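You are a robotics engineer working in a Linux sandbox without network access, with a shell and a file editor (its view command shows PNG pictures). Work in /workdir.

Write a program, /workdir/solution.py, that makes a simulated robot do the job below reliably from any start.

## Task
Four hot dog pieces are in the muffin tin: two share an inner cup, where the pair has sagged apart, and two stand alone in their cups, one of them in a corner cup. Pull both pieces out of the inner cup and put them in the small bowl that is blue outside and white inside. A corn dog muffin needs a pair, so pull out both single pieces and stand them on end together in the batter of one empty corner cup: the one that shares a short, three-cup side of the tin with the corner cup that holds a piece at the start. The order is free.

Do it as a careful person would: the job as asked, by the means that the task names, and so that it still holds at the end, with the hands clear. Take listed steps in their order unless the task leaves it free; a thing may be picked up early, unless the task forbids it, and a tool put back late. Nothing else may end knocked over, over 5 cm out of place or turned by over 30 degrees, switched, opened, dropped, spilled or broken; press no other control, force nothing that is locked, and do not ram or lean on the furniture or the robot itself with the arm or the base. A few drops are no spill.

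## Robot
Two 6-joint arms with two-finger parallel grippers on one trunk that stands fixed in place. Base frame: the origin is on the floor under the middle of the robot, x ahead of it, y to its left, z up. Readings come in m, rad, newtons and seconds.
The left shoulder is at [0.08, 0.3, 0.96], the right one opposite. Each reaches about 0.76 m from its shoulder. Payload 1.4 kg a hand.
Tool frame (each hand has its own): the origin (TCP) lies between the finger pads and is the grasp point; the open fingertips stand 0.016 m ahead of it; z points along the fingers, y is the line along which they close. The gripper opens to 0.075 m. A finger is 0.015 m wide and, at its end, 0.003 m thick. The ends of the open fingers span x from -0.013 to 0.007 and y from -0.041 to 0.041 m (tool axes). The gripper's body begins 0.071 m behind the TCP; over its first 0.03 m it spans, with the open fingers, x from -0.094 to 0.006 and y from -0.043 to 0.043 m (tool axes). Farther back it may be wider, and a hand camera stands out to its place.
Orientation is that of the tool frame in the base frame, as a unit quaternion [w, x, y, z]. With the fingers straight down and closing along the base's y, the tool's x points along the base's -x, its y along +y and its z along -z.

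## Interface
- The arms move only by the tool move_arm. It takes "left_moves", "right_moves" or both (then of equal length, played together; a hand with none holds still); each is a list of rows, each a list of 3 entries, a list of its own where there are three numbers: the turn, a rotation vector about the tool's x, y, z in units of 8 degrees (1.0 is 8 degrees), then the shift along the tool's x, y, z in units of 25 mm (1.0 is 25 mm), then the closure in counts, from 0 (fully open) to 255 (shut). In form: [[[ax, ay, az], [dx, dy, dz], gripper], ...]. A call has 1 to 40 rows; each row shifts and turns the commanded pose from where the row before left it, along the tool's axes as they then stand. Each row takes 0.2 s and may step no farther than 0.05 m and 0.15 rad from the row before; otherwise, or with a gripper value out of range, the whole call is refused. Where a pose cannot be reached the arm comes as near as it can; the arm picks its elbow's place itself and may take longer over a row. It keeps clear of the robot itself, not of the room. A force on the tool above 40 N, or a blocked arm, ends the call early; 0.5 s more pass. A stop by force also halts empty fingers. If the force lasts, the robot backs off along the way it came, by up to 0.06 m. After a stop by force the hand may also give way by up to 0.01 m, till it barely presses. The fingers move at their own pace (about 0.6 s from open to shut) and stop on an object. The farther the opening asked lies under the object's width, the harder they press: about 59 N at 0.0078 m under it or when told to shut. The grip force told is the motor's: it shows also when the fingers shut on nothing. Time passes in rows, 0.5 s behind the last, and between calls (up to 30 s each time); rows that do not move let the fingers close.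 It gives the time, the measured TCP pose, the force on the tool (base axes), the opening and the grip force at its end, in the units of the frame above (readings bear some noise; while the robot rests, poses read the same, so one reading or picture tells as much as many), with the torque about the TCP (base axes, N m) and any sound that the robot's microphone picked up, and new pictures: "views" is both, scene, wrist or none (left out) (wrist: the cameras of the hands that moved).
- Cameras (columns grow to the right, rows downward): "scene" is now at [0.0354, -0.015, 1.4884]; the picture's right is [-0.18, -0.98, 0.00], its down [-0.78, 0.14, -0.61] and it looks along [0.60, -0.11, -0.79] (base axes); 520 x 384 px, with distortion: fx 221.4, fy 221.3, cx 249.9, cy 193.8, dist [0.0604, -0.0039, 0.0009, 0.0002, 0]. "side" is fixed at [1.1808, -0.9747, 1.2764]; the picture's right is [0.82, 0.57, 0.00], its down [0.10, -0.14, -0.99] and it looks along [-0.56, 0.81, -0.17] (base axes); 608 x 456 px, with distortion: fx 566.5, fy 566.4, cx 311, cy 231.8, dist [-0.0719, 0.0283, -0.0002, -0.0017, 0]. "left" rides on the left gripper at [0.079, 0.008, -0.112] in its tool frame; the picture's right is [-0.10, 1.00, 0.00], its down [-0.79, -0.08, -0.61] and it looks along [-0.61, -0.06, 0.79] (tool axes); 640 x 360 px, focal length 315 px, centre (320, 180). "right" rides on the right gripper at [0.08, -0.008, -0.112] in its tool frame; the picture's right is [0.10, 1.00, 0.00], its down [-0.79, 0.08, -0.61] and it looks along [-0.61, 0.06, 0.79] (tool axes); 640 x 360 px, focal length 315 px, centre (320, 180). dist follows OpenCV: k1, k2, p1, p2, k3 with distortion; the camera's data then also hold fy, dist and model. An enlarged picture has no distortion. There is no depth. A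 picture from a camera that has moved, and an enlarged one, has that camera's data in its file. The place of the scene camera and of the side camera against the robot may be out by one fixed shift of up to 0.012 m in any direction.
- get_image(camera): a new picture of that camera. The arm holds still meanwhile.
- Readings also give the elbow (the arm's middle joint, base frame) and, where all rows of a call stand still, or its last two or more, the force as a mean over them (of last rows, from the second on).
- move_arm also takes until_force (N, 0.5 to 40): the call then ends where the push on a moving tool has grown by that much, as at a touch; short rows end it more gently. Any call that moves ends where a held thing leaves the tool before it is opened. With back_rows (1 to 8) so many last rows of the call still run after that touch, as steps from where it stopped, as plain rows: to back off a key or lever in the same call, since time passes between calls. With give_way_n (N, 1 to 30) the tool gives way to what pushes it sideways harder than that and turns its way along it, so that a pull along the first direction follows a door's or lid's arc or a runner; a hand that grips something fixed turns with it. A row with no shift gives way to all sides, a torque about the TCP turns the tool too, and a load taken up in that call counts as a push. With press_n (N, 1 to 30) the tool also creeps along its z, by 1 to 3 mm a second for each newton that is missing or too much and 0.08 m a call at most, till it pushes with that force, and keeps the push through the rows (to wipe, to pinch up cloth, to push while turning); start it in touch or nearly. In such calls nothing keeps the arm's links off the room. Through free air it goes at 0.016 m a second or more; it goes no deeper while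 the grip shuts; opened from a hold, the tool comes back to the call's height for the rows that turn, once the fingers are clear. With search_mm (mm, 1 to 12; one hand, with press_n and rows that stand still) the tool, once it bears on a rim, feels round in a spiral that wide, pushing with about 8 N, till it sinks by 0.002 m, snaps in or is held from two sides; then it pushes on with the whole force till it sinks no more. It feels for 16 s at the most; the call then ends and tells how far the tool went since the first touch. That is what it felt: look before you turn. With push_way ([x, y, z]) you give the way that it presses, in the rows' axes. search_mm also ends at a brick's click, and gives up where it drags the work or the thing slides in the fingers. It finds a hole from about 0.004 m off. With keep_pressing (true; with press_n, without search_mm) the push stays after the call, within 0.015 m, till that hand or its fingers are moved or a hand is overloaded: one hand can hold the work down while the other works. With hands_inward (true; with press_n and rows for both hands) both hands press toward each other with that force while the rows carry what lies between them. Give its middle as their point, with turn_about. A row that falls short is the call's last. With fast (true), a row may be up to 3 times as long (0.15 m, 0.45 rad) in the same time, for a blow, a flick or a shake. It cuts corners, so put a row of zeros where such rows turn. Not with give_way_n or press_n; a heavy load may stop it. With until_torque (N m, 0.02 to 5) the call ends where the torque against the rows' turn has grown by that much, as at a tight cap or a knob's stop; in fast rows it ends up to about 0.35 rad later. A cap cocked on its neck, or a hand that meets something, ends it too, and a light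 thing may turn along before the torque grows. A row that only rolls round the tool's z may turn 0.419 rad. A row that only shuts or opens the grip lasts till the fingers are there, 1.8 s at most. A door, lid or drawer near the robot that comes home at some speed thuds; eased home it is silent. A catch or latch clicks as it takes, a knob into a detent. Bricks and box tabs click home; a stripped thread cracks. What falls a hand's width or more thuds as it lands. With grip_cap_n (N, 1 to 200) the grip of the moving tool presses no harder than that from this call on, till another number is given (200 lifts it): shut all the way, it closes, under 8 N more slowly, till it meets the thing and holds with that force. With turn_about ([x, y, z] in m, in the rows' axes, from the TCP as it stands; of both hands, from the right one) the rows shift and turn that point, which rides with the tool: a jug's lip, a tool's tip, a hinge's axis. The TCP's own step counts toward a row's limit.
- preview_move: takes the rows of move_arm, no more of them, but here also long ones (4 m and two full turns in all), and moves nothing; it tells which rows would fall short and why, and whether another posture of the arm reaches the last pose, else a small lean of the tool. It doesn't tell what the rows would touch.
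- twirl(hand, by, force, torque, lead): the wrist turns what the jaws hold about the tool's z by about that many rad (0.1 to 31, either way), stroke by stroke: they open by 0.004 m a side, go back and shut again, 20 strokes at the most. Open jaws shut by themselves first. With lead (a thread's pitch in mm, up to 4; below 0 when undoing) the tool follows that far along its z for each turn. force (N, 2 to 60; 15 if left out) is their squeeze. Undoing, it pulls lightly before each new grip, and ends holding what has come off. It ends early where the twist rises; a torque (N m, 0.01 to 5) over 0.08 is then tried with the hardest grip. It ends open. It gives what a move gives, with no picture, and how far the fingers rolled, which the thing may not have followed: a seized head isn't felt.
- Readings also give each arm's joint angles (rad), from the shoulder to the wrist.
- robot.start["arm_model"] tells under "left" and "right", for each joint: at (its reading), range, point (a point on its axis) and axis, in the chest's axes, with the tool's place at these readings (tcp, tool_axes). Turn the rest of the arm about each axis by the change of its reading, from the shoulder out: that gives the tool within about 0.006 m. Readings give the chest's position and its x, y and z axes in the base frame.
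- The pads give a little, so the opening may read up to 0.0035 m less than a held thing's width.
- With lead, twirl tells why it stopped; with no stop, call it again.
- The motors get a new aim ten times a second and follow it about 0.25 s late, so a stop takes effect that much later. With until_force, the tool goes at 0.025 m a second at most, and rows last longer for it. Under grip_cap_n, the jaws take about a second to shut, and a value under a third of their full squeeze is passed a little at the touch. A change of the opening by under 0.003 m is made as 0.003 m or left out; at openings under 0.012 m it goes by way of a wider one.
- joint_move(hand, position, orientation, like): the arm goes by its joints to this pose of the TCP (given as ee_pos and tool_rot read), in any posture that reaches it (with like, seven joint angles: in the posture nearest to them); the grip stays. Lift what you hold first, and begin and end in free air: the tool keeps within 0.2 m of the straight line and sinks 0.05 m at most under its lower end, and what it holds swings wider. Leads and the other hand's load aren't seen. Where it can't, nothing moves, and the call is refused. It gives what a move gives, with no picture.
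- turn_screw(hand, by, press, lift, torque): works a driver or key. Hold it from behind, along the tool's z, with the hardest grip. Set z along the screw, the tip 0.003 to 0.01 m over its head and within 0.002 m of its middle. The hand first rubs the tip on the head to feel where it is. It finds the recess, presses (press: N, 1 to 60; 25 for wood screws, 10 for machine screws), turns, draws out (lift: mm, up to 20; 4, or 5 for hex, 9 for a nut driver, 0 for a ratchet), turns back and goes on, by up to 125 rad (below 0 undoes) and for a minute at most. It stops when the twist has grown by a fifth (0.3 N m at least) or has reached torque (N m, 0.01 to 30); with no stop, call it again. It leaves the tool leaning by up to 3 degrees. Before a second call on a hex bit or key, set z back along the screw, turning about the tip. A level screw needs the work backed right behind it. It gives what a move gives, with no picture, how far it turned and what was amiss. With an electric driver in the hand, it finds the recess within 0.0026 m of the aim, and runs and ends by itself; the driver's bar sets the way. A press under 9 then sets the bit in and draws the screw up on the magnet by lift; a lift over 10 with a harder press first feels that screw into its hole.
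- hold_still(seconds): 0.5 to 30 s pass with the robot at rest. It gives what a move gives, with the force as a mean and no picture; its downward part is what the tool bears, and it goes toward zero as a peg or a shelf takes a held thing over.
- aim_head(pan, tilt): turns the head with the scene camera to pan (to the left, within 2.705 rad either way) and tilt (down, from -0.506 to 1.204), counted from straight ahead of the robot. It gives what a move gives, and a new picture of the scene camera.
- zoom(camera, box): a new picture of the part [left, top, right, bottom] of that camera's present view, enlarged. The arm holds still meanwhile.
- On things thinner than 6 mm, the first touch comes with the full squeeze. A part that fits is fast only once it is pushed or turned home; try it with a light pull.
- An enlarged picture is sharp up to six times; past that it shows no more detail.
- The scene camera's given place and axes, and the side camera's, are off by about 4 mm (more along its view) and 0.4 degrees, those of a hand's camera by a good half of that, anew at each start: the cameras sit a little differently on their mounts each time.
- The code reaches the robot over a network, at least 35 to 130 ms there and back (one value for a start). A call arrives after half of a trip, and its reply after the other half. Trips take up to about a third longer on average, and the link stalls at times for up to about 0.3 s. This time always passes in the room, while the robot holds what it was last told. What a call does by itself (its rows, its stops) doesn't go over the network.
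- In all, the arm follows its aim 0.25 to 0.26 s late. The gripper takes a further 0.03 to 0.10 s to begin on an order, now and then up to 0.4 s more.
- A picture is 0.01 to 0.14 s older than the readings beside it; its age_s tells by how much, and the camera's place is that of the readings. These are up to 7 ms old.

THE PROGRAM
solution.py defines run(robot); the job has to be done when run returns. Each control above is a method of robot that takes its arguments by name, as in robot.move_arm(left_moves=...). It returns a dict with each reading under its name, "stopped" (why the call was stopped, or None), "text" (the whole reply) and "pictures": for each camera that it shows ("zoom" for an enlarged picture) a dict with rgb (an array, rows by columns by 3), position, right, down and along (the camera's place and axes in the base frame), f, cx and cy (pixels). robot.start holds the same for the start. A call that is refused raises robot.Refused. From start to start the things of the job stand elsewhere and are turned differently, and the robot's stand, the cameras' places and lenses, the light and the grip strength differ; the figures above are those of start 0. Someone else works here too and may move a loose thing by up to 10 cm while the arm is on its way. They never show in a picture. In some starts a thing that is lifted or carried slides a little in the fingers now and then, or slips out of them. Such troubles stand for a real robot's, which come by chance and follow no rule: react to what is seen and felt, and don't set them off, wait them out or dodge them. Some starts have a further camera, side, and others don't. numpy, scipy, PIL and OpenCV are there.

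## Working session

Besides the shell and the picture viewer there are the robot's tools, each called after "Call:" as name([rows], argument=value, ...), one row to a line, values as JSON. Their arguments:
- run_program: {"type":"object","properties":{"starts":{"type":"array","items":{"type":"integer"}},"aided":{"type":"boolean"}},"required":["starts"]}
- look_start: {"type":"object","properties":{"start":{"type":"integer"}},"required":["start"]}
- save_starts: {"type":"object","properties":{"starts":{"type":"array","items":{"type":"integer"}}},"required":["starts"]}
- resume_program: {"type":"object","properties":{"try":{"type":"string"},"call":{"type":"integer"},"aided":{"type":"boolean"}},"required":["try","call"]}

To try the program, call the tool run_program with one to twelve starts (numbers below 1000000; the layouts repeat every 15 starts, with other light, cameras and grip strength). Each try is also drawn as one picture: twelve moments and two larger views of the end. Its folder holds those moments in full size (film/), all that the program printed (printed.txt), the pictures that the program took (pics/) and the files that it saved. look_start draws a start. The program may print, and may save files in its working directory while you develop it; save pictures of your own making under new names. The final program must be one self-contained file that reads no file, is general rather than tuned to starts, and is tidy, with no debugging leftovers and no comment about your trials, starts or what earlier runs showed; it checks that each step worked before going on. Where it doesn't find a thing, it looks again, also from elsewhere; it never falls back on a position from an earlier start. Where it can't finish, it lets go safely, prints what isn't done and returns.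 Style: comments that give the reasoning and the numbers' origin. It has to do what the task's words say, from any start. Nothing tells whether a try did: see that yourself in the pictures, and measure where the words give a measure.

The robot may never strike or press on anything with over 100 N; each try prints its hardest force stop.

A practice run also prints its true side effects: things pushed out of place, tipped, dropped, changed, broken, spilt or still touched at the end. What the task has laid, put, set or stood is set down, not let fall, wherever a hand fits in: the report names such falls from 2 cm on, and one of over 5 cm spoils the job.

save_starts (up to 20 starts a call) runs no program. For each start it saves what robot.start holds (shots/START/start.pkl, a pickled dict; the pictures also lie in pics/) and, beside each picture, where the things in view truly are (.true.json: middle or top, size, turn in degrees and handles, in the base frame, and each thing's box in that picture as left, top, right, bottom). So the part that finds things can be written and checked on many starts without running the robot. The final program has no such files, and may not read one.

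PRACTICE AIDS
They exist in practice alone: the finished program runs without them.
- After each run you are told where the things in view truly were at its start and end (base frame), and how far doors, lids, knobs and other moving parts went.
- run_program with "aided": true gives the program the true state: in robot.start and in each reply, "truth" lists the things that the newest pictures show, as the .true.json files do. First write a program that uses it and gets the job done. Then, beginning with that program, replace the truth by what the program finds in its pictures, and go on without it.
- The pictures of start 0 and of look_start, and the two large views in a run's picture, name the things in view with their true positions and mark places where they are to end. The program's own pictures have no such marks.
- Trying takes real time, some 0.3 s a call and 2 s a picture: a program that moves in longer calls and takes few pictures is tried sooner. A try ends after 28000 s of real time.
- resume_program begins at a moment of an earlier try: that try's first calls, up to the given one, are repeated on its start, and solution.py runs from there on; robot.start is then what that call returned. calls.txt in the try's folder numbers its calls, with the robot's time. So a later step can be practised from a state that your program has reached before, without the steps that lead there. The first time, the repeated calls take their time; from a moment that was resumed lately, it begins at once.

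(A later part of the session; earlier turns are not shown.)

```bash
cd /workdir && cat src/job.py
```

```text
# ---------------------------------------------------------------------------------------------------------------------
# Planning: every pose is the cheapest of a fan of headings and tilts. A cost term is (deviation / what is harmless)
# squared, so sums under about 4 are comfortable; a pose that collides or is out of reach costs infinity.
# ---------------------------------------------------------------------------------------------------------------------

TILTS = np.radians(np.arange(10, 66, 2.5))          # the arms reach the counter only with the fingers tilted forward
SWINGS = np.radians(np.arange(-52.5, 53, 7.5))      # headings, either side of the line from the shoulder
FINGER_POINTS = 64                                  # the first so many of hand_points lie on the fingers


def pad_point(depth):
    """The point on the middle line of the wedge-shaped pads so far from their tip (tool frame)."""
    return np.array([0.004, 0, 0.016]) - depth * np.array([0.37, 0, 0.93])


def hand_points(width):
    """Balls that stand for the gripper (tool frame). The camera hangs under a tilted hand and often comes lowest.

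    Their radii grow with the distance from the fingertips, for the 3 degrees that the hand may be turned wrong.
    """
    back = np.array([0, 0.006, 0.013, 0.022, 0.033, 0.046, 0.06, 0.078])
    fingers = [np.c_[x, side * (width / 2 + thickness), TIP[2] - back] for side in (1, -1)
               for x in (TIP[0] + 0 * back, 0.001 - 0.9 * back) for thickness in (0 * back, 0.003 + 0.27 * back)]
    body = [[0.006, y, z] for y in (-0.043, -0.02, 0, 0.02, 0.043) for z in (-0.071, -0.1, -0.13)]
    stalk = [[x, 0, -0.118] for x in (0.025, 0.045, 0.065)]
    camera = [[0.083, y, -0.118] for y in (-0.018, 0, 0.018)]
    points = np.concatenate(fingers + [body, stalk, camera])
    radii = 0.001 + 0.05 * size((points - TIP)[:, ::2])
    radii[-len(camera):] += 0.014
    return points, radii


def off_line(a, b):
    """The angle between two lines with these headings."""
    return np.abs((a - b + np.pi / 2) % np.pi - np.pi / 2)


def beyond(value, allowed, scale):
    """Cost of what a value has over the allowed."""
    return (np.maximum(value - allowed, 0) / scale) ** 2


def cheapest(cost, p, R):
    return cost.min(), p[cost.argmin()], R[cost.argmin()]


class Grasp:
    """A hand's pose and opening round a piece; across means by its edges instead of its faces."""

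    def __init__(self, hand, piece, p, R, opening, across=False):
        self.hand, self.piece, self.p, self.R, self.opening, self.across = hand, piece, p, R, opening, across

    def held(self):
        """The piece in the tool frame once the fingers have shut, which squares it to them and centres it."""
        piece = self.piece
        depth = piece.length if piece.lean < SLANTED else 0.01      # it turns about its foot, or about the grip
        pivot, up = (piece.at(depth) - self.p) @ self.R * [1, 0, 1], unit(piece.up @ self.R * [1, 0, 1])
        return Piece(pivot + depth * up, up, np.cross(up, CLOSING) if self.across else CLOSING, piece.length)


class Planner:
    """What is known of the counter, and the poses for moving its pieces. A cup of None stands for the bowl."""

    def __init__(self, hands, counter):
        self.hands, self.counter = hands, counter
        self.pieces = {}                    # by name, those that are not in the bowl
        self.pair, self.singles = [], []    # their names
        self.goal = None                    # the corner cup that the singles go to
        self.in_bowl = []                   # where pieces were set down in the bowl, from its middle

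    def others(self, *names):
        return [piece for name, piece in self.pieces.items() if name not in names]

    def cup_of(self, piece):
        return self.counter.tin.cup_at(piece.at(0.7 * piece.length))

    @staticmethod
    def reach_cost(hand, p, R):
        """A nearly straight elbow leaves no reserve for corrections."""
        q, miss = hand.joints_for(p, R)
        elbow = q[:, Arm.ELBOW]
        return np.where((miss < 0.001) & (elbow > 0.56), beyond(-elbow, -0.85, 0.2), np.inf)

    def pose_cost(self, cost, hand, p, R, width, pieces):
        """Adds collisions and reach for the poses worth the work. All but the fingers should keep 15 mm clear."""
        cost = np.where(cost < 60, cost, np.inf)
        live = np.isfinite(cost)
        points, radii = hand_points(width)
        points = p[live, None] + points @ R[live].transpose(0, 2, 1)
        gaps = np.min([self.counter.clearance(points)] + [piece.distance(points) for piece in pieces], 0) - radii
        cost[live] += np.where(gaps.min(1) > -0.001, beyond(-gaps[:, FINGER_POINTS:].min(1), -0.015, 0.01), np.inf)
        live = np.isfinite(cost)
        if live.any():
            cost[live] += self.reach_cost(hand, p[live], R[live])
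        return cost

    def headroom(self, p, R, width):
        """How far the fingers could still go down from each pose."""
        points = p[:, None] + hand_points(width)[0][:FINGER_POINTS] @ R.transpose(0, 2, 1)
        return (points[..., 2] - self.counter.height(points)).min(1)

    def grasps(self, hand, piece, others, across, slack):
        """The best grasp for each tilt, 1 cm under the piece's top, the open fingers slack wider than it."""
        yaw, tilt = grid(heading(piece.top - hand.shoulder) + SWINGS, TILTS)
        R, point = tool_axes(yaw, tilt), piece.at(0.01)
        closing = R[:, :, 1]
        sideways, forward = closing @ piece.up, level(yaw) @ piece.up

        # The fingers turn a piece square from up to some 45 degrees. By its edges it can twist out, so that costs more
        # than handing it on through a cup.
        by_edges, by_faces = np.abs(closing @ piece.axes[:, :2]).T
        skew = np.arctan2(by_faces, by_edges) if across else np.arctan2(by_edges, by_faces)
        cost = (skew / 0.5) ** 2 + (skew / 0.8) ** 8 + ((tilt - 0.6) / 0.5) ** 2 + 4 * across + 0.024 / slack - 1
        opening = slack + (0.02 if across else 0.01)
        if piece.lean < SLANTED:
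            # The hand is centred over the foot and opened wider, so that closing rights a piece that leans sideways.
            # If it also leans forward, it would slide off the finger.
            shift = np.clip(sideways * (piece.length - 0.015), -(OPEN - opening) / 2, (OPEN - opening) / 2)
            cost += (sideways * forward / 0.15) ** 2
        else:
            shift = np.zeros(len(R))
            cost += (sideways / 0.35) ** 2 + (sideways / 0.6) ** 8
        widest = abs(shift[cost.argmin()])
        opening, shift = opening + 2 * widest, np.clip(shift, -widest, widest)

        # The piece goes as deep between the pads as the ground allows; for one that lies flat, the tips nearly touch.
        margin = 0.003 if point[2] - self.counter.height(point) > 0.012 else 0.0005
        p, depths = np.zeros((len(R), 3)), np.zeros(len(R))
        for depth in (0.004, 0.006, 0.008, 0.01, 0.012, 0.014):
            there = point - shift[:, None] * closing - R @ pad_point(depth)
            fits = (self.headroom(there, R, opening) > margin) | (depths == 0)
            p[fits], depths[fits] = there[fits], depth
        lift = np.maximum(margin - self.headroom(p, R, opening), 0)
        p += lift[:, None] * UP
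        cost += ((0.014 - depths) / 0.012) ** 2 + (lift / 0.002) ** 2

        cost = self.pose_cost(cost, hand, p, R, opening, others)
        best = cost.reshape(len(TILTS), -1).argmin(1) + len(SWINGS) * np.arange(len(TILTS))
        return [(cost[k], Grasp(hand, piece, p[k], R[k], opening, across)) for k in best if np.isfinite(cost[k])]

    def stand_pose(self, hand, name, held, cup):
        """Cost and pose for standing a held piece on a cup's floor: batter holds only what is deep and upright.

        A piece taken up lying may not come upright at any tilt. It is then leant on the rim, to be taken anew.
        """
        centre = self.counter.tin.cups[cup]
        mates = [piece for piece in self.others(name) if self.cup_of(piece) == cup]
        plumb = np.arctan2(-held.up[0], -held.up[2]) % (2 * np.pi)      # the tilt that makes it upright
        tilts = np.r_[plumb + np.radians([0, -4, 4, -8, 8]), TILTS[np.abs(TILTS - plumb) > 0.17]]
        yaw, tilt = grid(heading(centre - hand.shoulder) + SWINGS, tilts)
        R, side, lean = tool_axes(yaw, tilt), level(yaw + np.pi / 2), np.abs(tilt - plumb)
        cost = np.minimum((lean / 0.06) ** 2, 8 + 20 * lean) + (off_line(yaw, self.counter.tin.yaw) / 1.2) ** 2
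        cost[lean > (0.25 if mates else LYING)] = np.inf
        foot = np.tile(np.r_[centre[:2], CUP_FLOOR - 0.001], (len(R), 1))
        if mates:
            # Face to face, with 1 cm between them for a finger to open in, and within the cup's floor.
            mate = mates[0].at(0.012)
            apart = 0.0105 + mates[0].half_width(side) + held.half_width(CLOSING)
            foot[:, :2] = (mate - side * (apart * np.sign(side @ (mate - centre)))[:, None])[:, :2]
            cost += np.minimum((off_line(yaw + np.pi / 2, heading(mates[0].face)) / 0.25) ** 2, 3)
            cost += beyond(size((foot - centre)[:, :2]), 0.016, 0.003)
        else:
            leaning = lean > 0.2
            if cup == self.goal and name in self.singles:
                foot[~leaning] += 0.01 * side[~leaning]     # leaves room for the second
            # A leaning piece is set where it just touches the rim, or else with its foot off the floor.
            lean, half = np.clip(lean, 0.2, LYING), held.half_width(np.cross(held.up, CLOSING))
            offset = np.clip(CUP_RIM - half / np.cos(lean) - (TIN_TOP - CUP_FLOOR) * np.tan(lean), -0.01, 0.012)
            over_rim = TIN_TOP + half / np.sin(lean) - (CUP_RIM - offset) / np.tan(lean)
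            foot[leaning] += (offset[:, None] * unit(R @ held.up * [1, 1, 0]))[leaning]
            foot[leaning, 2] = np.maximum(over_rim, CUP_FLOOR)[leaning]
        p, opening = foot - R @ held.foot, 2 * held.half_width(CLOSING) + 0.006
        p[:, 2] += np.maximum(0.001 - self.headroom(p, R, opening), 0)
        strangers = [piece for piece in self.others(name) if piece not in mates]
        return cheapest(self.pose_cost(cost, hand, p, R, opening, strangers), p, R)

    def bowl_pose(self, hand, name, held):
        """Cost and pose for setting a held piece down 3 mm over the bowl's floor, beside what is already there."""
        bowl = self.counter.bowl
        yaw, tilt, back, aside = grid(heading(bowl.centre - hand.shoulder) + SWINGS[1::2], TILTS[::2],
                                      [0, 0.02], [-0.015, 0.015])
        R, opening = tool_axes(yaw, tilt), 2 * held.half_width(CLOSING) + 0.015
        up = R @ held.up
        spot = bowl.centre - back[:, None] * level(yaw) + aside[:, None] * level(yaw + np.pi / 2)
        p = spot - R @ held.at(0.75 * held.length)
        axis = p[:, None] + held.at(np.linspace(0, held.length, 5)) @ R.transpose(0, 2, 1)
        p[:, 2] -= (axis[..., 2] - bowl.floor(axis)).min(1) - 0.003 - 0.004 * size(up[:, :2])
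        fall = np.maximum(0.006 - self.headroom(p, R, opening), 0)
        p[:, 2] += fall
        # Best is a piece that leans 20 degrees toward the hand: the camera then clears the rim.
        cost = np.minimum(size(up + 0.35 * level(yaw) - UP) / 0.5, 1.5) ** 2 + back / 0.02 + (fall / 0.008) ** 2
        for offset in self.in_bowl:
            cost += beyond(-size((spot - bowl.centre - offset)[:, :2]), -0.02, 0.01)
        return cheapest(self.pose_cost(cost, hand, p, R, opening, self.others(name)), p, R)

    def placing(self, hand, name, held, cup):
        return self.bowl_pose(hand, name, held) if cup is None else self.stand_pose(hand, name, held, cup)

    def route(self, name, piece, cup):
        """The grasp, by either hand, that costs least together with setting the piece down; and that cost."""
        ends = [piece, piece.reversed()] if piece.lean > LYING else [piece]
        grasps = [option for hand in self.hands for end in ends for across in (False, True) for slack in (0.024, 0.012)
                  for option in self.grasps(hand, end, self.others(name), across, slack)]
        best, tried = (np.inf, None), set()
        for cost, grasp in sorted(grasps, key=lambda option: option[0]):
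            held = grasp.held()
            kind = grasp.hand, round(np.arctan2(held.up[0], held.up[2]) / 0.04)     # held alike, set down alike
            if cost < best[0] and kind not in tried:
                tried.add(kind)
                total = cost + self.placing(grasp.hand, name, held, cup)[0]
                if total < best[0]:
                    best = total, grasp
        return best

    def free_cups(self, name):
        """Cups with no other piece in or on them, those first that both arms reach best."""
        cups = self.counter.tin.cups
        free = [k for k, cup in enumerate(cups) if all(piece.distance(cup) > CUP_RIM for piece in self.others(name))]
        return sorted(free, key=lambda k: max(size(cups[k] - hand.shoulder) for hand in self.hands))

    def plan(self, name):
        """The next grasp for a piece, or None, and the cup to take it to.

        Where no hand reaches both ends well, it is stood in a free cup on the way, for the other hand to take on.
        """
        piece, target = self.pieces[name], self.goal if name in self.singles else None
        best = *self.route(name, piece, target), target
        for cup in self.free_cups(name)[:3]:
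            if best[0] > 4 and cup != target:
                top = np.r_[self.counter.tin.cups[cup][:2], CUP_FLOOR + piece.length]
                onward = 2 + self.route(name, Piece(top, UP, CLOSING, piece.length), target)[0]
                if onward < best[0]:
                    cost, grasp = self.route(name, piece, cup)
                    if cost + onward < best[0]:
                        best = cost + onward, grasp, cup
        return best[1:]

    def press_plan(self):
        """A grasp round both singles, with the fingertips just over the tin, or None."""
        a, b = (self.pieces[name] for name in self.singles)
        between, middle = (a.at(0.012) - b.at(0.012)) * [1, 1, 0], (a.at(0.012) + b.at(0.012)) / 2
        facing = heading(a.face + b.face * np.sign(a.face @ b.face))
        opening = min(size(between) + a.half_width(unit(between)) + b.half_width(unit(between)) + 0.024, OPEN)
        plans = []
        for hand in self.hands:
            yaw, tilt = grid(heading(middle - hand.shoulder) + SWINGS, TILTS)
            R = tool_axes(yaw, tilt)
            p = middle - R @ pad_point(0.014)
            p[:, 2] = TIN_TOP + 0.004 - (R @ TIP)[:, 2]
            cost = (level(yaw) @ between / 0.004) ** 2 + ((tilt - 0.6) / 0.5) ** 2
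            cost += (off_line(yaw + np.pi / 2, facing) / 0.6) ** 2
            plans.append((*cheapest(self.pose_cost(cost, hand, p, R, opening, []), p, R), hand))
        cost, p, R, hand = min(plans, key=lambda plan: plan[0])
        return Grasp(hand, None, p, R, opening) if np.isfinite(cost) else None
```

```bash
cd /workdir && cat src/act.py
```

```text
# ---------------------------------------------------------------------------------------------------------------------
# The job
# ---------------------------------------------------------------------------------------------------------------------

# Expected errors (shift, turn) for the rim fits. A hand is read about 1 cm and 3 degrees off, and that changes by half
# as much between postures; the bowl's one circle tells little about turns. The scene camera is off by under a degree,
# so there it is mainly the thing's own place that is sought.
FIRST_FIT = np.array([0.01] * 3 + [0.05] * 3)
NEXT_FIT = np.array([0.006] * 3 + [0.025] * 3)
BOWL_FIT = np.array([0.008] * 3 + [0.015] * 3)
SCENE_TIN_FIT = np.array([0.008, 0.008, 0.006, 0.01, 0.01, 0.04])
SCENE_BOWL_FIT = np.array([0.012, 0.012, 0.003, 0.002, 0.002, 0.002])

TOGETHER = 0.005        # a gap that is within what the pictures can tell from touching
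MOST_STEPS = 24         # the job takes 6 to 8, and a fallen piece about 3 more
MOST_SETBACKS = 8


class Job(Planner):
    def __init__(self, robot):
        super().__init__([Hand(robot, "left"), Hand(robot, "right")], Counter())
        self.robot = robot
        self.scene = None                           # the scene camera's whole view
        self.scene_fix = np.eye(3), np.zeros(3)     # corrects its pose so that the tin lies level at its height
        self.views = {}                             # for each piece, the enlarged scene view it was last found in
        self.bowl_red = 0
        self.load = None                            # name, grasp, the piece in the tool frame, the cup it goes to
        self.presses = self.setbacks = 0

    # Finding the tin and the bowl

    def park(self, hand):
        """Before its shoulder and turned outward, an arm is clear of the counter, the other and the head's view."""
        yaw = hand.sign * np.radians(25)
        home = np.r_[(hand.shoulder + 0.28 * level(yaw))[:2], HOVER + 0.02]
        if size(hand.p - home) > 0.03:
            hand.rise()
            hand.move((home, tool_axes(yaw, np.radians(38))), step=0.04)

    def zoom(self, centre, half):
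        """An enlarged scene view of the box with this centre and these half sides."""
        pixels = self.scene.project(centre + np.array(grid(*[(-h, h) for h in half])).T)
        box = np.clip([np.floor(pixels.min(0)), np.ceil(pixels.max(0))], 0, self.scene.red.shape[::-1])
        try:
            view = View(self.robot.zoom(camera="scene", box=box.astype(int).ravel().tolist())["pictures"]["zoom"])
        except self.robot.Refused as refusal:
            raise Setback(f"no enlarged picture: {refusal}") from None
        view.displace(*self.scene_fix)
        return view

    def candidates(self, known, spot):
        """Places to try: where the thing was last seen, then what the head spots ahead, left, right and lower."""
        if known:
            yield known
        for pan, tilt in ((0, 0.8), (0.35, 0.85), (-0.35, 0.85), (0, 1.0)):
            self.scene = View(self.robot.aim_head(pan=pan, tilt=tilt)["pictures"]["scene"])
            yield from spot(self.scene)

    def locate_tin(self):
        """Finds the tin and returns its enlarged view."""
        old = self.counter.tin
        for guess in self.candidates(old, spot_tins):
            self.scene_fix = np.eye(3), np.zeros(3)
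            view = self.zoom(guess.centre, np.abs(guess.axes[:, :2]) @ TIN_HALF + 0.025)
            (R, t), quality = fit_rims(view, guess, guess.centre, SCENE_TIN_FIT)
            if quality > 0.76:      # a fit that is off by a whole row has at most 9 of the 12 rims
                break
        else:
            raise Setback("the muffin tin is not to be seen")
        seen = R @ guess.centre + t
        tin = Tin(seen, heading(R @ guess.axes[:, 0]))
        fix = tin.axes @ (R @ guess.axes).T
        self.scene_fix = fix, tin.centre - fix @ seen
        view.displace(*self.scene_fix)
        if old:     # if it has been moved, its cups keep their numbers and its pieces went along
            if np.cos(tin.yaw - old.yaw) < 0:
                tin = Tin(tin.centre, tin.yaw + np.pi)
            R = tin.axes @ old.axes.T
            for name, piece in self.pieces.items():
                if old.outside(piece.middle) < 0:
                    self.pieces[name] = piece.displaced(R, tin.centre - R @ old.centre)
        self.counter.tin = tin
        return view

    def locate_bowl(self):
        """Finds the bowl, by its size and its blue outside, and returns its enlarged view."""
        for guess in self.candidates(self.counter.bowl, spot_bowls):
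            view = self.zoom(guess.centre - 0.03 * UP, [0.1, 0.1, 0.035])
            (R, t), quality = fit_rims(view, guess, guess.centre, SCENE_BOWL_FIT)
            bowl = Bowl(R @ guess.centre + t)
            _, _, wall, inside, blue = bowl.probes(view)
            if quality > 0.7 and np.median(sample(blue, view.project(wall)) - sample(blue, view.project(inside))) > 0.2:
                self.counter.bowl = bowl
                return view
        raise Setback("the blue bowl is not to be seen")

    def locate_both(self):
        for hand in self.hands:
            self.park(hand)
        return self.locate_tin(), self.locate_bowl()

    # Finding the pieces

    def look(self, hand, target, bearing):
        """A hand's view of the target from about 0.3 m and that far round to its own side; None if there is none."""
        yaw, tilt, distance = grid(-hand.sign * np.radians(np.arange(-15, 71, 5)), np.radians(np.arange(25, 51, 5)),
                                   [0.3, 0.34, 0.38])
        R = tool_axes(yaw, tilt)
        # The picture begins 8 degrees off the fingers' direction and their tips show at 29; the target goes between.
        p = target - distance[:, None] * tool_axes(yaw, tilt + np.radians(23))[:, :, 2] - R @ CAMERA
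        cost = ((-hand.sign * yaw - bearing) / 0.25) ** 2 + ((tilt - 0.55) / 0.2) ** 2 + (distance - 0.3) / 0.05
        cost[np.minimum(p, p + R @ CAMERA)[:, 2] < HOVER - 0.025] = np.inf
        cost, p, R = cheapest(cost + self.reach_cost(hand, p, R), p, R)
        if not np.isfinite(cost):
            return None
        hand.move((p, R), step=0.04)
        view = hand.view()
        self_placed = (hand.register(view, self.counter.tin, FIRST_FIT, 0.5)
                       or hand.register(view, self.counter.bowl, BOWL_FIT, 0.6))
        self.park(hand)
        return view if self_placed else None

    def survey(self, scene, target, centre, radius, expected):
        """The pieces round centre, from the scene view and two hand views; after a setback, from other sides."""
        views = [scene]
        for bearing in np.roll([0.87, 0.6, 0.3], -self.setbacks):
            for hand in self.hands:
                view = len(views) < 3 and self.look(hand, target, bearing)
                if view:
                    views.append(view)
        if len(views) < 3:
            raise Setback("the hands' cameras make out neither the tin nor the bowl")
        return find_pieces(views, self.counter, centre, radius, expected)

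    def survey_tin(self, scene):
        """The pieces in and on the tin. The hands aim at the middle of the red that the scene view shows there."""
        tin, height = self.counter.tin, TIN_TOP + 0.015
        rows, columns = np.nonzero(cv2.erode(scene.red, np.ones((3, 3))) > 0.9)
        rays = scene.rays(np.c_[columns, rows].astype(float))
        spots = scene.p + rays * (height - scene.p[2]) / rays[:, 2:]
        spots = spots[tin.outside(spots) < 0]
        middle = (spots.min(0) + spots.max(0)) / 2 if len(spots) else tin.centre
        expected = [piece for piece in self.others() if tin.outside(piece.middle) < 0]
        found = self.survey(scene, np.r_[middle[:2], height], tin.centre, 0.21, expected)
        return [piece for piece in found if tin.outside(piece.middle) < 0.01]

    def name_pieces(self, found):
        """Tells the pair from the singles by their cups, and the goal from the single in a corner."""
        cups = [self.cup_of(piece) for piece in found]
        pair, singles = ([k for k, cup in enumerate(cups) if cup is not None and cups.count(cup) == n] for n in (2, 1))
        corners = [cups[k] for k in singles if cups[k] in CORNER_MATES]
        if len(pair) != 2 or len(singles) != 2 or len(corners) != 1:
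            raise Setback("a pair and two single pieces, one in a corner cup, are not what is seen")
        self.goal = CORNER_MATES[corners[0]]
        pair.sort(key=lambda k: found[k].lean)      # the upright one first: that makes room to right the other
        singles.sort(key=lambda k: cups[k] != corners[0])
        self.pair = ["upright piece of the pair", "sagging piece of the pair"]
        self.singles = ["single piece from the corner", "other single piece"]
        for name, k in zip(self.pair + self.singles, pair + singles):
            # The foot is hidden, but an upright piece stands on the floor. A leaning one is taken to be short, so that
            # it is set down too deep, where it slides in the fingers, rather than too high.
            piece = found[k]
            length = (piece.top[2] - CUP_FLOOR) / piece.up[2] if piece.lean < UPRIGHT else 0.05
            self.pieces[name] = Piece(piece.top, piece.up, piece.face, np.clip(length, 0.045, 0.068))

    def note(self, name, piece, scene):
        """Takes over a new pose, but keeps the known length."""
        length = self.pieces[name].length
        top = piece.top if piece.lean < LYING else piece.middle + piece.up * length / 2
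        self.pieces[name], self.views[name] = Piece(top, piece.up, piece.face, length), scene

    def update(self):
        """Looks at everything afresh, and so checks what the last step did."""
        scene, bowl_view = self.locate_both()
        found = self.survey_tin(scene)
        if not self.pieces:
            self.name_pieces(found)
        # The root favours "one piece went far and the others stayed" over "several shifted a little".
        names = list(self.pieces)
        moved = np.array([[size(old.at(0.015) - new.at(0.015)) for new in found] for old in self.others()])
        rows, columns = linear_sum_assignment(np.sqrt(moved.reshape(len(names), -1)))
        for row, column in zip(rows, columns):
            self.note(names[row], found[column], scene)
        red = self.counter.bowl.red_area(bowl_view)
        for row, name in enumerate(names):
            if row not in rows:
                self.account_for(name, red)
        self.bowl_red = red

    def account_for(self, name, red):
        """A piece that has left the tin shows as new red in the bowl (3 to 8 cm²), or is sought on the counter."""
        bowl, last = self.counter.bowl, self.pieces[name].middle
        arrived = name in self.pair and bowl.radius(last) < 0.15 and red > self.bowl_red + 0.0002
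        if not arrived:
            place = np.r_[last[:2], WORKTOP + 0.02]
            scene = self.zoom(place, [0.17, 0.17, 0.02])
            nearby = [piece for piece in self.others() if size(piece.middle - place) < 0.12]
            strays = [piece for piece in self.survey(scene, place, place, 0.16, nearby)
                      if all(size(piece.middle - other.middle) > 0.012 for other in self.others(name))]
            if strays:
                self.note(name, min(strays, key=lambda piece: size(piece.middle - place)), scene)
                return
            # It may also lie behind the first piece, or have pushed that out of sight.
            arrived = name in self.pair and bowl.radius(last) < BOWL_RIM and red > 0.0001
        if not arrived:
            raise Setback(f"the {name} is not to be seen")
        self.in_bowl.append(self.pieces.pop(name).foot - bowl.centre)

    # Handling them

    @staticmethod
    def hover(hand, p, R, back, height):
        """A view from over p and a little back, in nearly the final posture, so that its correction holds there."""
        hand.move((np.r_[p[:2], height] - back * level(heading(R[:, 2])), R))
        return hand.view()

    def approach(self, grasp):
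        hand = grasp.hand
        view = self.hover(hand, grasp.p, grasp.R, 0.05, max(grasp.p[2], TIN_TOP + 0.02) + 0.065)
        if not hand.register(view, self.counter.tin, NEXT_FIT, 0.45):
            if self.counter.tin.outside(grasp.p) < 0:
                raise Setback("the tin is not where it was")
            hand.register(view, self.counter.bowl, BOWL_FIT, 0.5)
        return view

    def pick(self, name, grasp, cup):
        piece, hand, R = self.pieces[name], grasp.hand, grasp.R
        seen, match = fit_piece(piece, [self.approach(grasp), self.views[name]], self.counter, CLOSE, self.others(name))
        if match < 0.5 or size(seen.middle - piece.middle) > 0.008:
            raise Setback(f"the {name} is not where it was")
        depth = (piece.top - grasp.piece.at(0.01)) @ piece.up
        p = grasp.p + (seen.at(depth) - piece.at(depth)) * [1, 1, 0]
        hand.jaws(grasp.opening)
        if piece.lean < SLANTED and grasp.opening > 0.055:
            # Wide-open tips sweep over the cup's rim as they close, so they go the last bit down only when inside it.
            hand.lower(p + 0.003 * UP, R)
            hand.narrow(0.026)
            hand.creep(p, R)
        else:
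            hand.lower(p - 0.0015 * UP * (piece.lean > LYING), R)   # a lying piece is too thin to stop short of
        hand.pinch(grasp.across)
        grasp.across = hand.width > 0.013
        grasp.p = grasp.p + (hand.p - p) * UP
        self.load = name, grasp, grasp.held(), cup
        hand.rise()

    def put(self):
        name, grasp, held, target = self.load
        hand = grasp.hand
        if hand.squeeze < HELD / 2:
            raise Setback(f"the {name} is not in the fingers")
        for cup in [target] + self.free_cups(name)[:4]:
            cost, p, R = self.placing(hand, name, held, cup)
            if np.isfinite(cost):
                break
        else:
            self.put_back()
            raise Setback(f"the {hand.side} hand finds no place for the {name}")
        what, thing, spread, back = (("bowl", self.counter.bowl, BOWL_FIT, 0.03) if cup is None else
                                     ("tin", self.counter.tin, NEXT_FIT, 0.01))
        view = self.hover(hand, p, R, back, HOVER)
        if not hand.register(view, thing, spread, 0.45):
            self.locate_both()
            raise Setback(f"the {what} is not where it was")
        # The same picture shows the whole piece, and so whether it has slid in the fingers.
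        seen, match = fit_piece(held.displaced(hand.R, hand.p), [view], self.counter, IN_HAND, self.others(name))
        if match > 0.5:
            held = seen.displaced(hand.R.T, -hand.R.T @ hand.p)
            cost, *pose = self.placing(hand, name, held, cup)
            if np.isfinite(cost):
                p, R = pose
        hand.move((np.r_[p[:2], HOVER], R))
        hand.lower(p, R)
        self.release(held, 0.015 if cup is None else 0.006)

    def release(self, held, slack):
        """Opens only by slack till the fingers are up, so that they push nothing beside the piece."""
        name, hand = self.load[0], self.load[1].hand
        placed = held.displaced(hand.R, hand.p)
        self.pieces[name] = Piece(placed.top, placed.up, placed.face, self.pieces[name].length)
        self.load = None
        hand.jaws(hand.width + slack)
        hand.rise()
        hand.jaws(OPEN)

    def put_back(self):
        _, grasp, held, _ = self.load
        grasp.hand.rise()
        grasp.hand.move((np.r_[grasp.p[:2], HOVER], grasp.R))
        grasp.hand.lower(grasp.p, grasp.R)
        self.release(held, 0.01)

    def press_together(self):
        """Closes the gap that the finger needed: shuts round both singles till they just touch."""
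        self.presses += 1
        grasp = self.press_plan()
        if grasp is None:
            raise Setback("neither hand gets round both single pieces")
        hand = grasp.hand
        self.approach(grasp)
        hand.jaws(grasp.opening)
        hand.lower(grasp.p, grasp.R)
        closing, pieces = hand.R[:, 1], [self.pieces[name] for name in self.singles]
        halves = [piece.half_width(closing) for piece in pieces]
        hand.narrow(2 * sum(halves) + 0.003)
        if hand.squeeze < HELD:
            hand.jaws(2 * sum(halves) - 0.001)
        hand.steady_squeeze()
        hand.jaws(hand.width + 0.012)
        # The next look starts from where they should now be: either side of the TCP, and righted.
        order = np.sign((pieces[0].top - pieces[1].top) @ closing)
        for name, piece, offset in zip(self.singles, pieces, (order * halves[1], -order * halves[0])):
            top = piece.top + closing * (offset - (piece.top - hand.p) @ closing)
            self.pieces[name] = Piece(top, piece.up - closing * (piece.up @ closing), piece.face, piece.length)
        hand.rise()
        hand.jaws(OPEN)

    # The course of the job

    def stands(self, name):
        """Whether this is a single that stands in the goal cup, its foot well down in the batter."""
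        piece = self.pieces[name]
        return (name in self.singles and self.cup_of(piece) == self.goal and piece.lean < UPRIGHT
                and piece.foot[2] < CUP_FLOOR + 0.012)

    def gap(self):
        """Between the singles, near their tops."""
        a, b = (self.pieces[name] for name in self.singles)
        between = (a.at(0.012) - b.at(0.012)) * [1, 1, 0]
        return size(between) - a.half_width(unit(between)) - b.half_width(unit(between))

    def todo(self):
        """The pieces still to be moved, one that is in the goal cup's way first."""
        names = [name for name in self.pieces if not self.stands(name)]
        return sorted(names, key=lambda name: self.cup_of(self.pieces[name]) != self.goal)

    def step(self):
        """Does the next thing that is missing; False if a fresh look shows nothing more to do."""
        if self.load:
            self.put()
            return True
        self.update()
        for name in self.todo():
            grasp, cup = self.plan(name)
            if grasp:
                self.pick(name, grasp, cup)
                self.put()
                return True
        if self.todo():
            raise Setback("no hand can take the " + " or the ".join(self.todo()))
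        if self.gap() > TOGETHER and self.presses < 2:
            self.press_together()
            return True
        return False

    def recover(self):
        """After a setback: feels whether the load is still held, lets go of anything else, and lifts both hands."""
        if self.load:
            name, grasp, held, _ = self.load
            if grasp.hand.steady_squeeze() < HELD / 2:
                self.pieces[name] = held.displaced(grasp.hand.R, grasp.hand.p)      # it will be sought under there
                self.load = None
        for hand in self.hands:
            empty = not self.load or hand is not self.load[1].hand
            if empty and hand.width < 0.024:
                hand.jaws(hand.width + 0.012)
            with suppress(Setback):
                hand.rise()
            if empty and hand.closure:
                hand.jaws(OPEN)

    def prepare(self):
        """The hands begin lower than the counter and close to its edge: back off, then up, then a first picture."""
        for hand in self.hands:
            back = hand.p - [0.02, 0, 0]
            hand.move((back, hand.R), (np.r_[back[:2], max(back[2], WORKTOP + 0.08)], hand.R))
            self.park(hand)
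            hand.view()

    def do(self):
        """True if the last look showed nothing more to do. Otherwise a held piece is put back and the arms park."""
        with suppress(Setback):
            self.prepare()
        for _ in range(MOST_STEPS):
            try:
                if not self.step():
                    return True
            except Setback as setback:
                print("Setback:", setback)
                self.recover()
                self.setbacks += 1
                if self.setbacks == MOST_SETBACKS:
                    break
        if self.load:
            with suppress(Setback):
                self.put_back()
        for hand in self.hands:
            with suppress(Setback):
                self.park(hand)
        return False

    def undone(self):
        if not self.pieces:
            return ["the pieces were not found, and nothing was moved"]
        missing = [f"the {name} is not in the bowl" if name in self.pair else
                   f"the {name} does not stand in the corner cup" for name in self.todo()]
        return missing or (["the single pieces stand apart"] if self.gap() > TOGETHER else [])


def run(robot):
    job = Job(robot)
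    checked = job.do()
    missing = job.undone() or ([] if checked else ["the last look at the result"])
    print("Not done: " + "; ".join(missing) if missing else "Done.")
```

```bash
cd /workdir && cat src/dbg.py build.sh; grep -vE "^      [ABCD] mid|reg |^  bowl" runs/021_start13/log.txt | cut -c1-130 | wc
```

```text
# ---- dev only ----
import time as _time, pickle as _pickle, traceback as _tb
import io as _io, builtins as _b, copy as _copy
FAULT = False
_buf = _io.StringIO(); _bp = _b.print
def print(*a, **k): _bp(*a, file=_buf, **k)
np.set_printoptions(suppress=True, precision=3, linewidth=220)
_S = dict(tin=None, last={}, n=0, t=0, truth={}, dumps=0, carries=0)
def _ang(R): return '%.0f/%.0f' % (np.degrees(heading(R[:, 1])) - 90, np.degrees(np.arccos(-R[2, 2])))
def _v(x): return '[%s]' % ' '.join('%.0f' % c for c in np.asarray(x) * 1e3)
def _rel(J, x): return _v(x - J.counter.tin.centre * [1, 1, 0])
def _pc(J, p): return 'mid%s lean %.0f>%.0f f%.0f L%.0f' % (_rel(J, p.middle), np.degrees(p.lean), np.degrees(heading(p.up)), np.degrees(heading(p.face)) % 180, p.length * 1e3)
_K = {'up': 'A', 'sa': 'B', 'si': 'C', 'ot': 'D'}
class _Proxy:
    def __init__(s, r): s._r = r; s.start = r.start; s.Refused = r.Refused; s._see(r.start)
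    def _see(s, rep):
        for o in rep.get('truth') or []:
            if o['name'] == 'muffin tin': _S['tin'] = np.array(o['centre']) * [1, 1, 0]
        for o in rep.get('truth') or []:
            if o['name'] in ('hot dog piece', 'muffin tin', 'cereal bowl') and _S['tin'] is not None:
                k = {.058: 'A', .049: 'B', .055: 'C', .063: 'D'}.get(round(max(o['size']), 3), str(o['size'])) if o['name'][0] == 'h' else o['name'][:3]
                c = np.array(o['centre']) - (_S['tin'] if len(k) == 1 else 0); v = np.r_[c * 1e3, o.get('tilt', 0) / 2]
                _S['truth'][k] = (c, o.get('yaw'), o.get('tilt'), o.get('foot_top_z'))
                if k not in _S['last'] or np.abs(_S['last'][k] - v).max() > 2.1:
                    if k == 'cer' and k in _S['last']: print('   !! bowl moved at call', _S['n'], rep.get('left_ee_pos'), rep.get('right_ee_pos'))
                    _S['last'][k] = v; print('      >', k, _v(c), 'y', o.get('yaw'), 't', o.get('tilt'), o.get('foot_top_z'))
    def __getattr__(s, n):
        f = getattr(s._r, n)
        def g(**k):
            rep = f(**k); _S['n'] += 1; _S['t'] = rep.get('t', _S['t']); s._see(rep)
            if rep.get('stopped'): print('   !! call', _S['n'], rep['stopped'][:70])
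            for key in rep:
                if 'reach' in key or 'sound' in key or 'heard' in key: print('   !! call', _S['n'], key, rep[key])
            _S['rep'] = rep
            return rep
        return g
def _wrap(cls, name, after=None, before=None):
    f = getattr(cls, name)
    def g(self, *a, **k):
        if before: before(self, *a, **k)
        r = f(self, *a, **k)
        if after: after(self, r, *a, **k)
        return r
    setattr(cls, name, g)
_fr = fit_rims
def fit_rims(view, thing, pivot, spread, seed=0):
    r = _fr(view, thing, pivot, spread, seed); (R, t), q = r
    _S['fit'] = 'q%.2f d%s r%s' % (q, _v(R @ pivot + t - pivot), np.degrees(turn_vector(R)).round(1))
    if q < .5: print('    low', type(thing).__name__, 'call', _S['n'], _S['fit'])
    return r
_fp = fit_piece
def fit_piece(p, views, counter, spread, others=()):
    r = _fp(p, views, counter, spread, others)
    if spread is CLOSE or spread is IN_HAND: print('   fit', 'hand' if spread is IN_HAND else 'close', '%.2f' % r[1], 'moved', _v(r[0].middle - p.middle), _pc(_S['J'], r[0]))
    return r
_fps = find_pieces
def find_pieces(views, counter, centre, radius, expected=()):
    r = _fps(views, counter, centre, radius, expected)
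    vs = [dict(rgb=v.rgb.astype(np.uint8), position=v.p, right=v.R[:, 0], down=v.R[:, 1], along=v.R[:, 2], f=v.f, cx=v.centre[0] + .5, cy=v.centre[1] + .5, free=v.free.astype(np.uint8)) for v in views]
    _S['dumps'] += 1
    _pickle.dump(dict(views=vs, tin=(counter.tin.centre, counter.tin.yaw), bowl=counter.bowl.centre, centre=centre, radius=radius, truth=dict(_S['truth']),
                      expected=[(p.top, p.up, p.face, p.length) for p in expected]), open('sv%02d.pkl' % _S['dumps'], 'wb'))
    print(' survey %d #%d t=%.0f found %d' % (_S['dumps'], _S['n'], _S['t'], len(r)))
    return r
def _upd(s, r):
    print('  bowl', _v(s.counter.bowl.centre[:2]), 'red %.0f' % (s.bowl_red * 1e6), 'in', len(s.in_bowl))
    for n, p in s.pieces.items():
        tr = _S['truth'].get(_K[n[:2]]); note = ''
        if tr:
            e = size(p.middle - s.counter.tin.centre * [1, 1, 0] - tr[0]); note = 'e%.0f dt%.0f' % (e * 1e3, np.degrees(p.lean) - min(tr[2], 180 - tr[2]))
            if e > .009: note += ' !! EST OFF'
        print('     ', _K[n[:2]], _pc(s, p), note)
    if not s.todo(): print('   gap %.1f' % (s.gap() * 1e3))
_wrap(Job, 'update', _upd)
_wrap(Job, '__init__', lambda s, r, robot: _S.update(J=s))
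_wrap(Hand, 'register', lambda s, r, v, th, sp, *a: sp is not FIRST_FIT and print('   reg', s.side[0], type(th).__name__, r, _S['fit'], 'shift', _v(s.shift)))
_wrap(Hand, 'lower', lambda s, r, p, R: print('   at#%d' % _S['n'], _rel(_S['J'], p), _ang(R), 'err', _v(s.p - p), 'q4 %.2f' % s.q[2]))
_wrap(Hand, 'jaws', lambda s, r, *w: (w[-1] < .012 or s.squeeze > 2) and print('     jaws #%d %.1f -> %.1f F %.1f' % (_S['n'], w[-1] * 1e3, s.width * 1e3, s.squeeze)))
_wrap(Hand, 'pinch', lambda s, r, a: print('   grip w %.1f F %.1f' % (s.width * 1e3, s.squeeze)))
_wrap(Job, 'pick', before=lambda s, n, g, cup: print('PICK #%d' % _S['n'], g.hand.side, _K[n[:2]], '->', cup, _rel(s, g.p), _ang(g.R), 'open %.0f' % (g.opening * 1e3), 'across' * g.across))
_wrap(Job, 'put', before=lambda s: print('PUT #%d' % _S['n'], 'w %.1f F %.1f' % (s.load[1].hand.width * 1e3, s.load[1].hand.squeeze)))
_wrap(Job, 'press_together', before=lambda s: print('PRESS #%d' % _S['n']))
_follow = Hand.follow
def _faulty(self, path, ways=0):
    J = _S.get('J')
    if FAULT and J and J.load and J.load[1].hand is self:
        if 'plan' not in _S:
            rng = np.random.default_rng(int(np.asarray(J.robot.start['pictures']['scene']['rgb']).sum()))
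            _S['plan'] = dict(piece=rng.choice(list('ABCCDD')), call=rng.choice([0, 1, 2, 2, 2, 2, 3, 4]), share=rng.uniform(.2, 1), seen=0)
            print('   !! fault plan', _S['plan'])
        f = _S['plan']
        if f['piece'] == _K[J.load[0][:2]] and (f['piece'] in 'CD' or J.load[3] is None):
            f['seen'] += 1
            if f['seen'] - 1 == f['call']:
                _follow(self, path[:int(len(path) * f['share']) + 1], ways)
                c = self.closure; self.jaws(.025); self.jaws(OPEN * (1 - c / 255))
                raise Setback('INJECTED drop at ' + _rel(J, self.p))
    _follow(self, path, ways)
Hand.follow = _faulty
_run = run
def run(robot):
    t0 = _time.process_time()
    try: _run(_Proxy(robot))
    except Exception: _tb.print_exc(file=_buf)
    print('END calls', _S['n'], 't', _S['t'], 'cpu %.0f' % (_time.process_time() - t0), *['%s%s t%s' % (k, _v(v[0]), v[2]) for k, v in sorted(_S['truth'].items()) if k in 'CD'])
    open('log.txt', 'w').write(_buf.getvalue())
    _bp(*[l[:150] for l in _buf.getvalue().split('\n') if l.startswith(('Setback', 'Not done', 'END', 'Trace', '   !! bowl')) or 'Error' in l][-7:], sep='\n')
#!/bin/bash
cd /workdir
cat src/head.py src/see.py src/ctl.py src/job.py src/act.py > solution.py
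[ "$1" = final ] || cat src/dbg.py >> solution.py
[ "$1" = fault ] && sed -i 's/^FAULT = False/FAULT = True/' solution.py
python3 -c "import ast;ast.parse(open('solution.py').read())"; python3 -m pyflakes solution.py 2>/dev/null | head
    230    2284   10633
```

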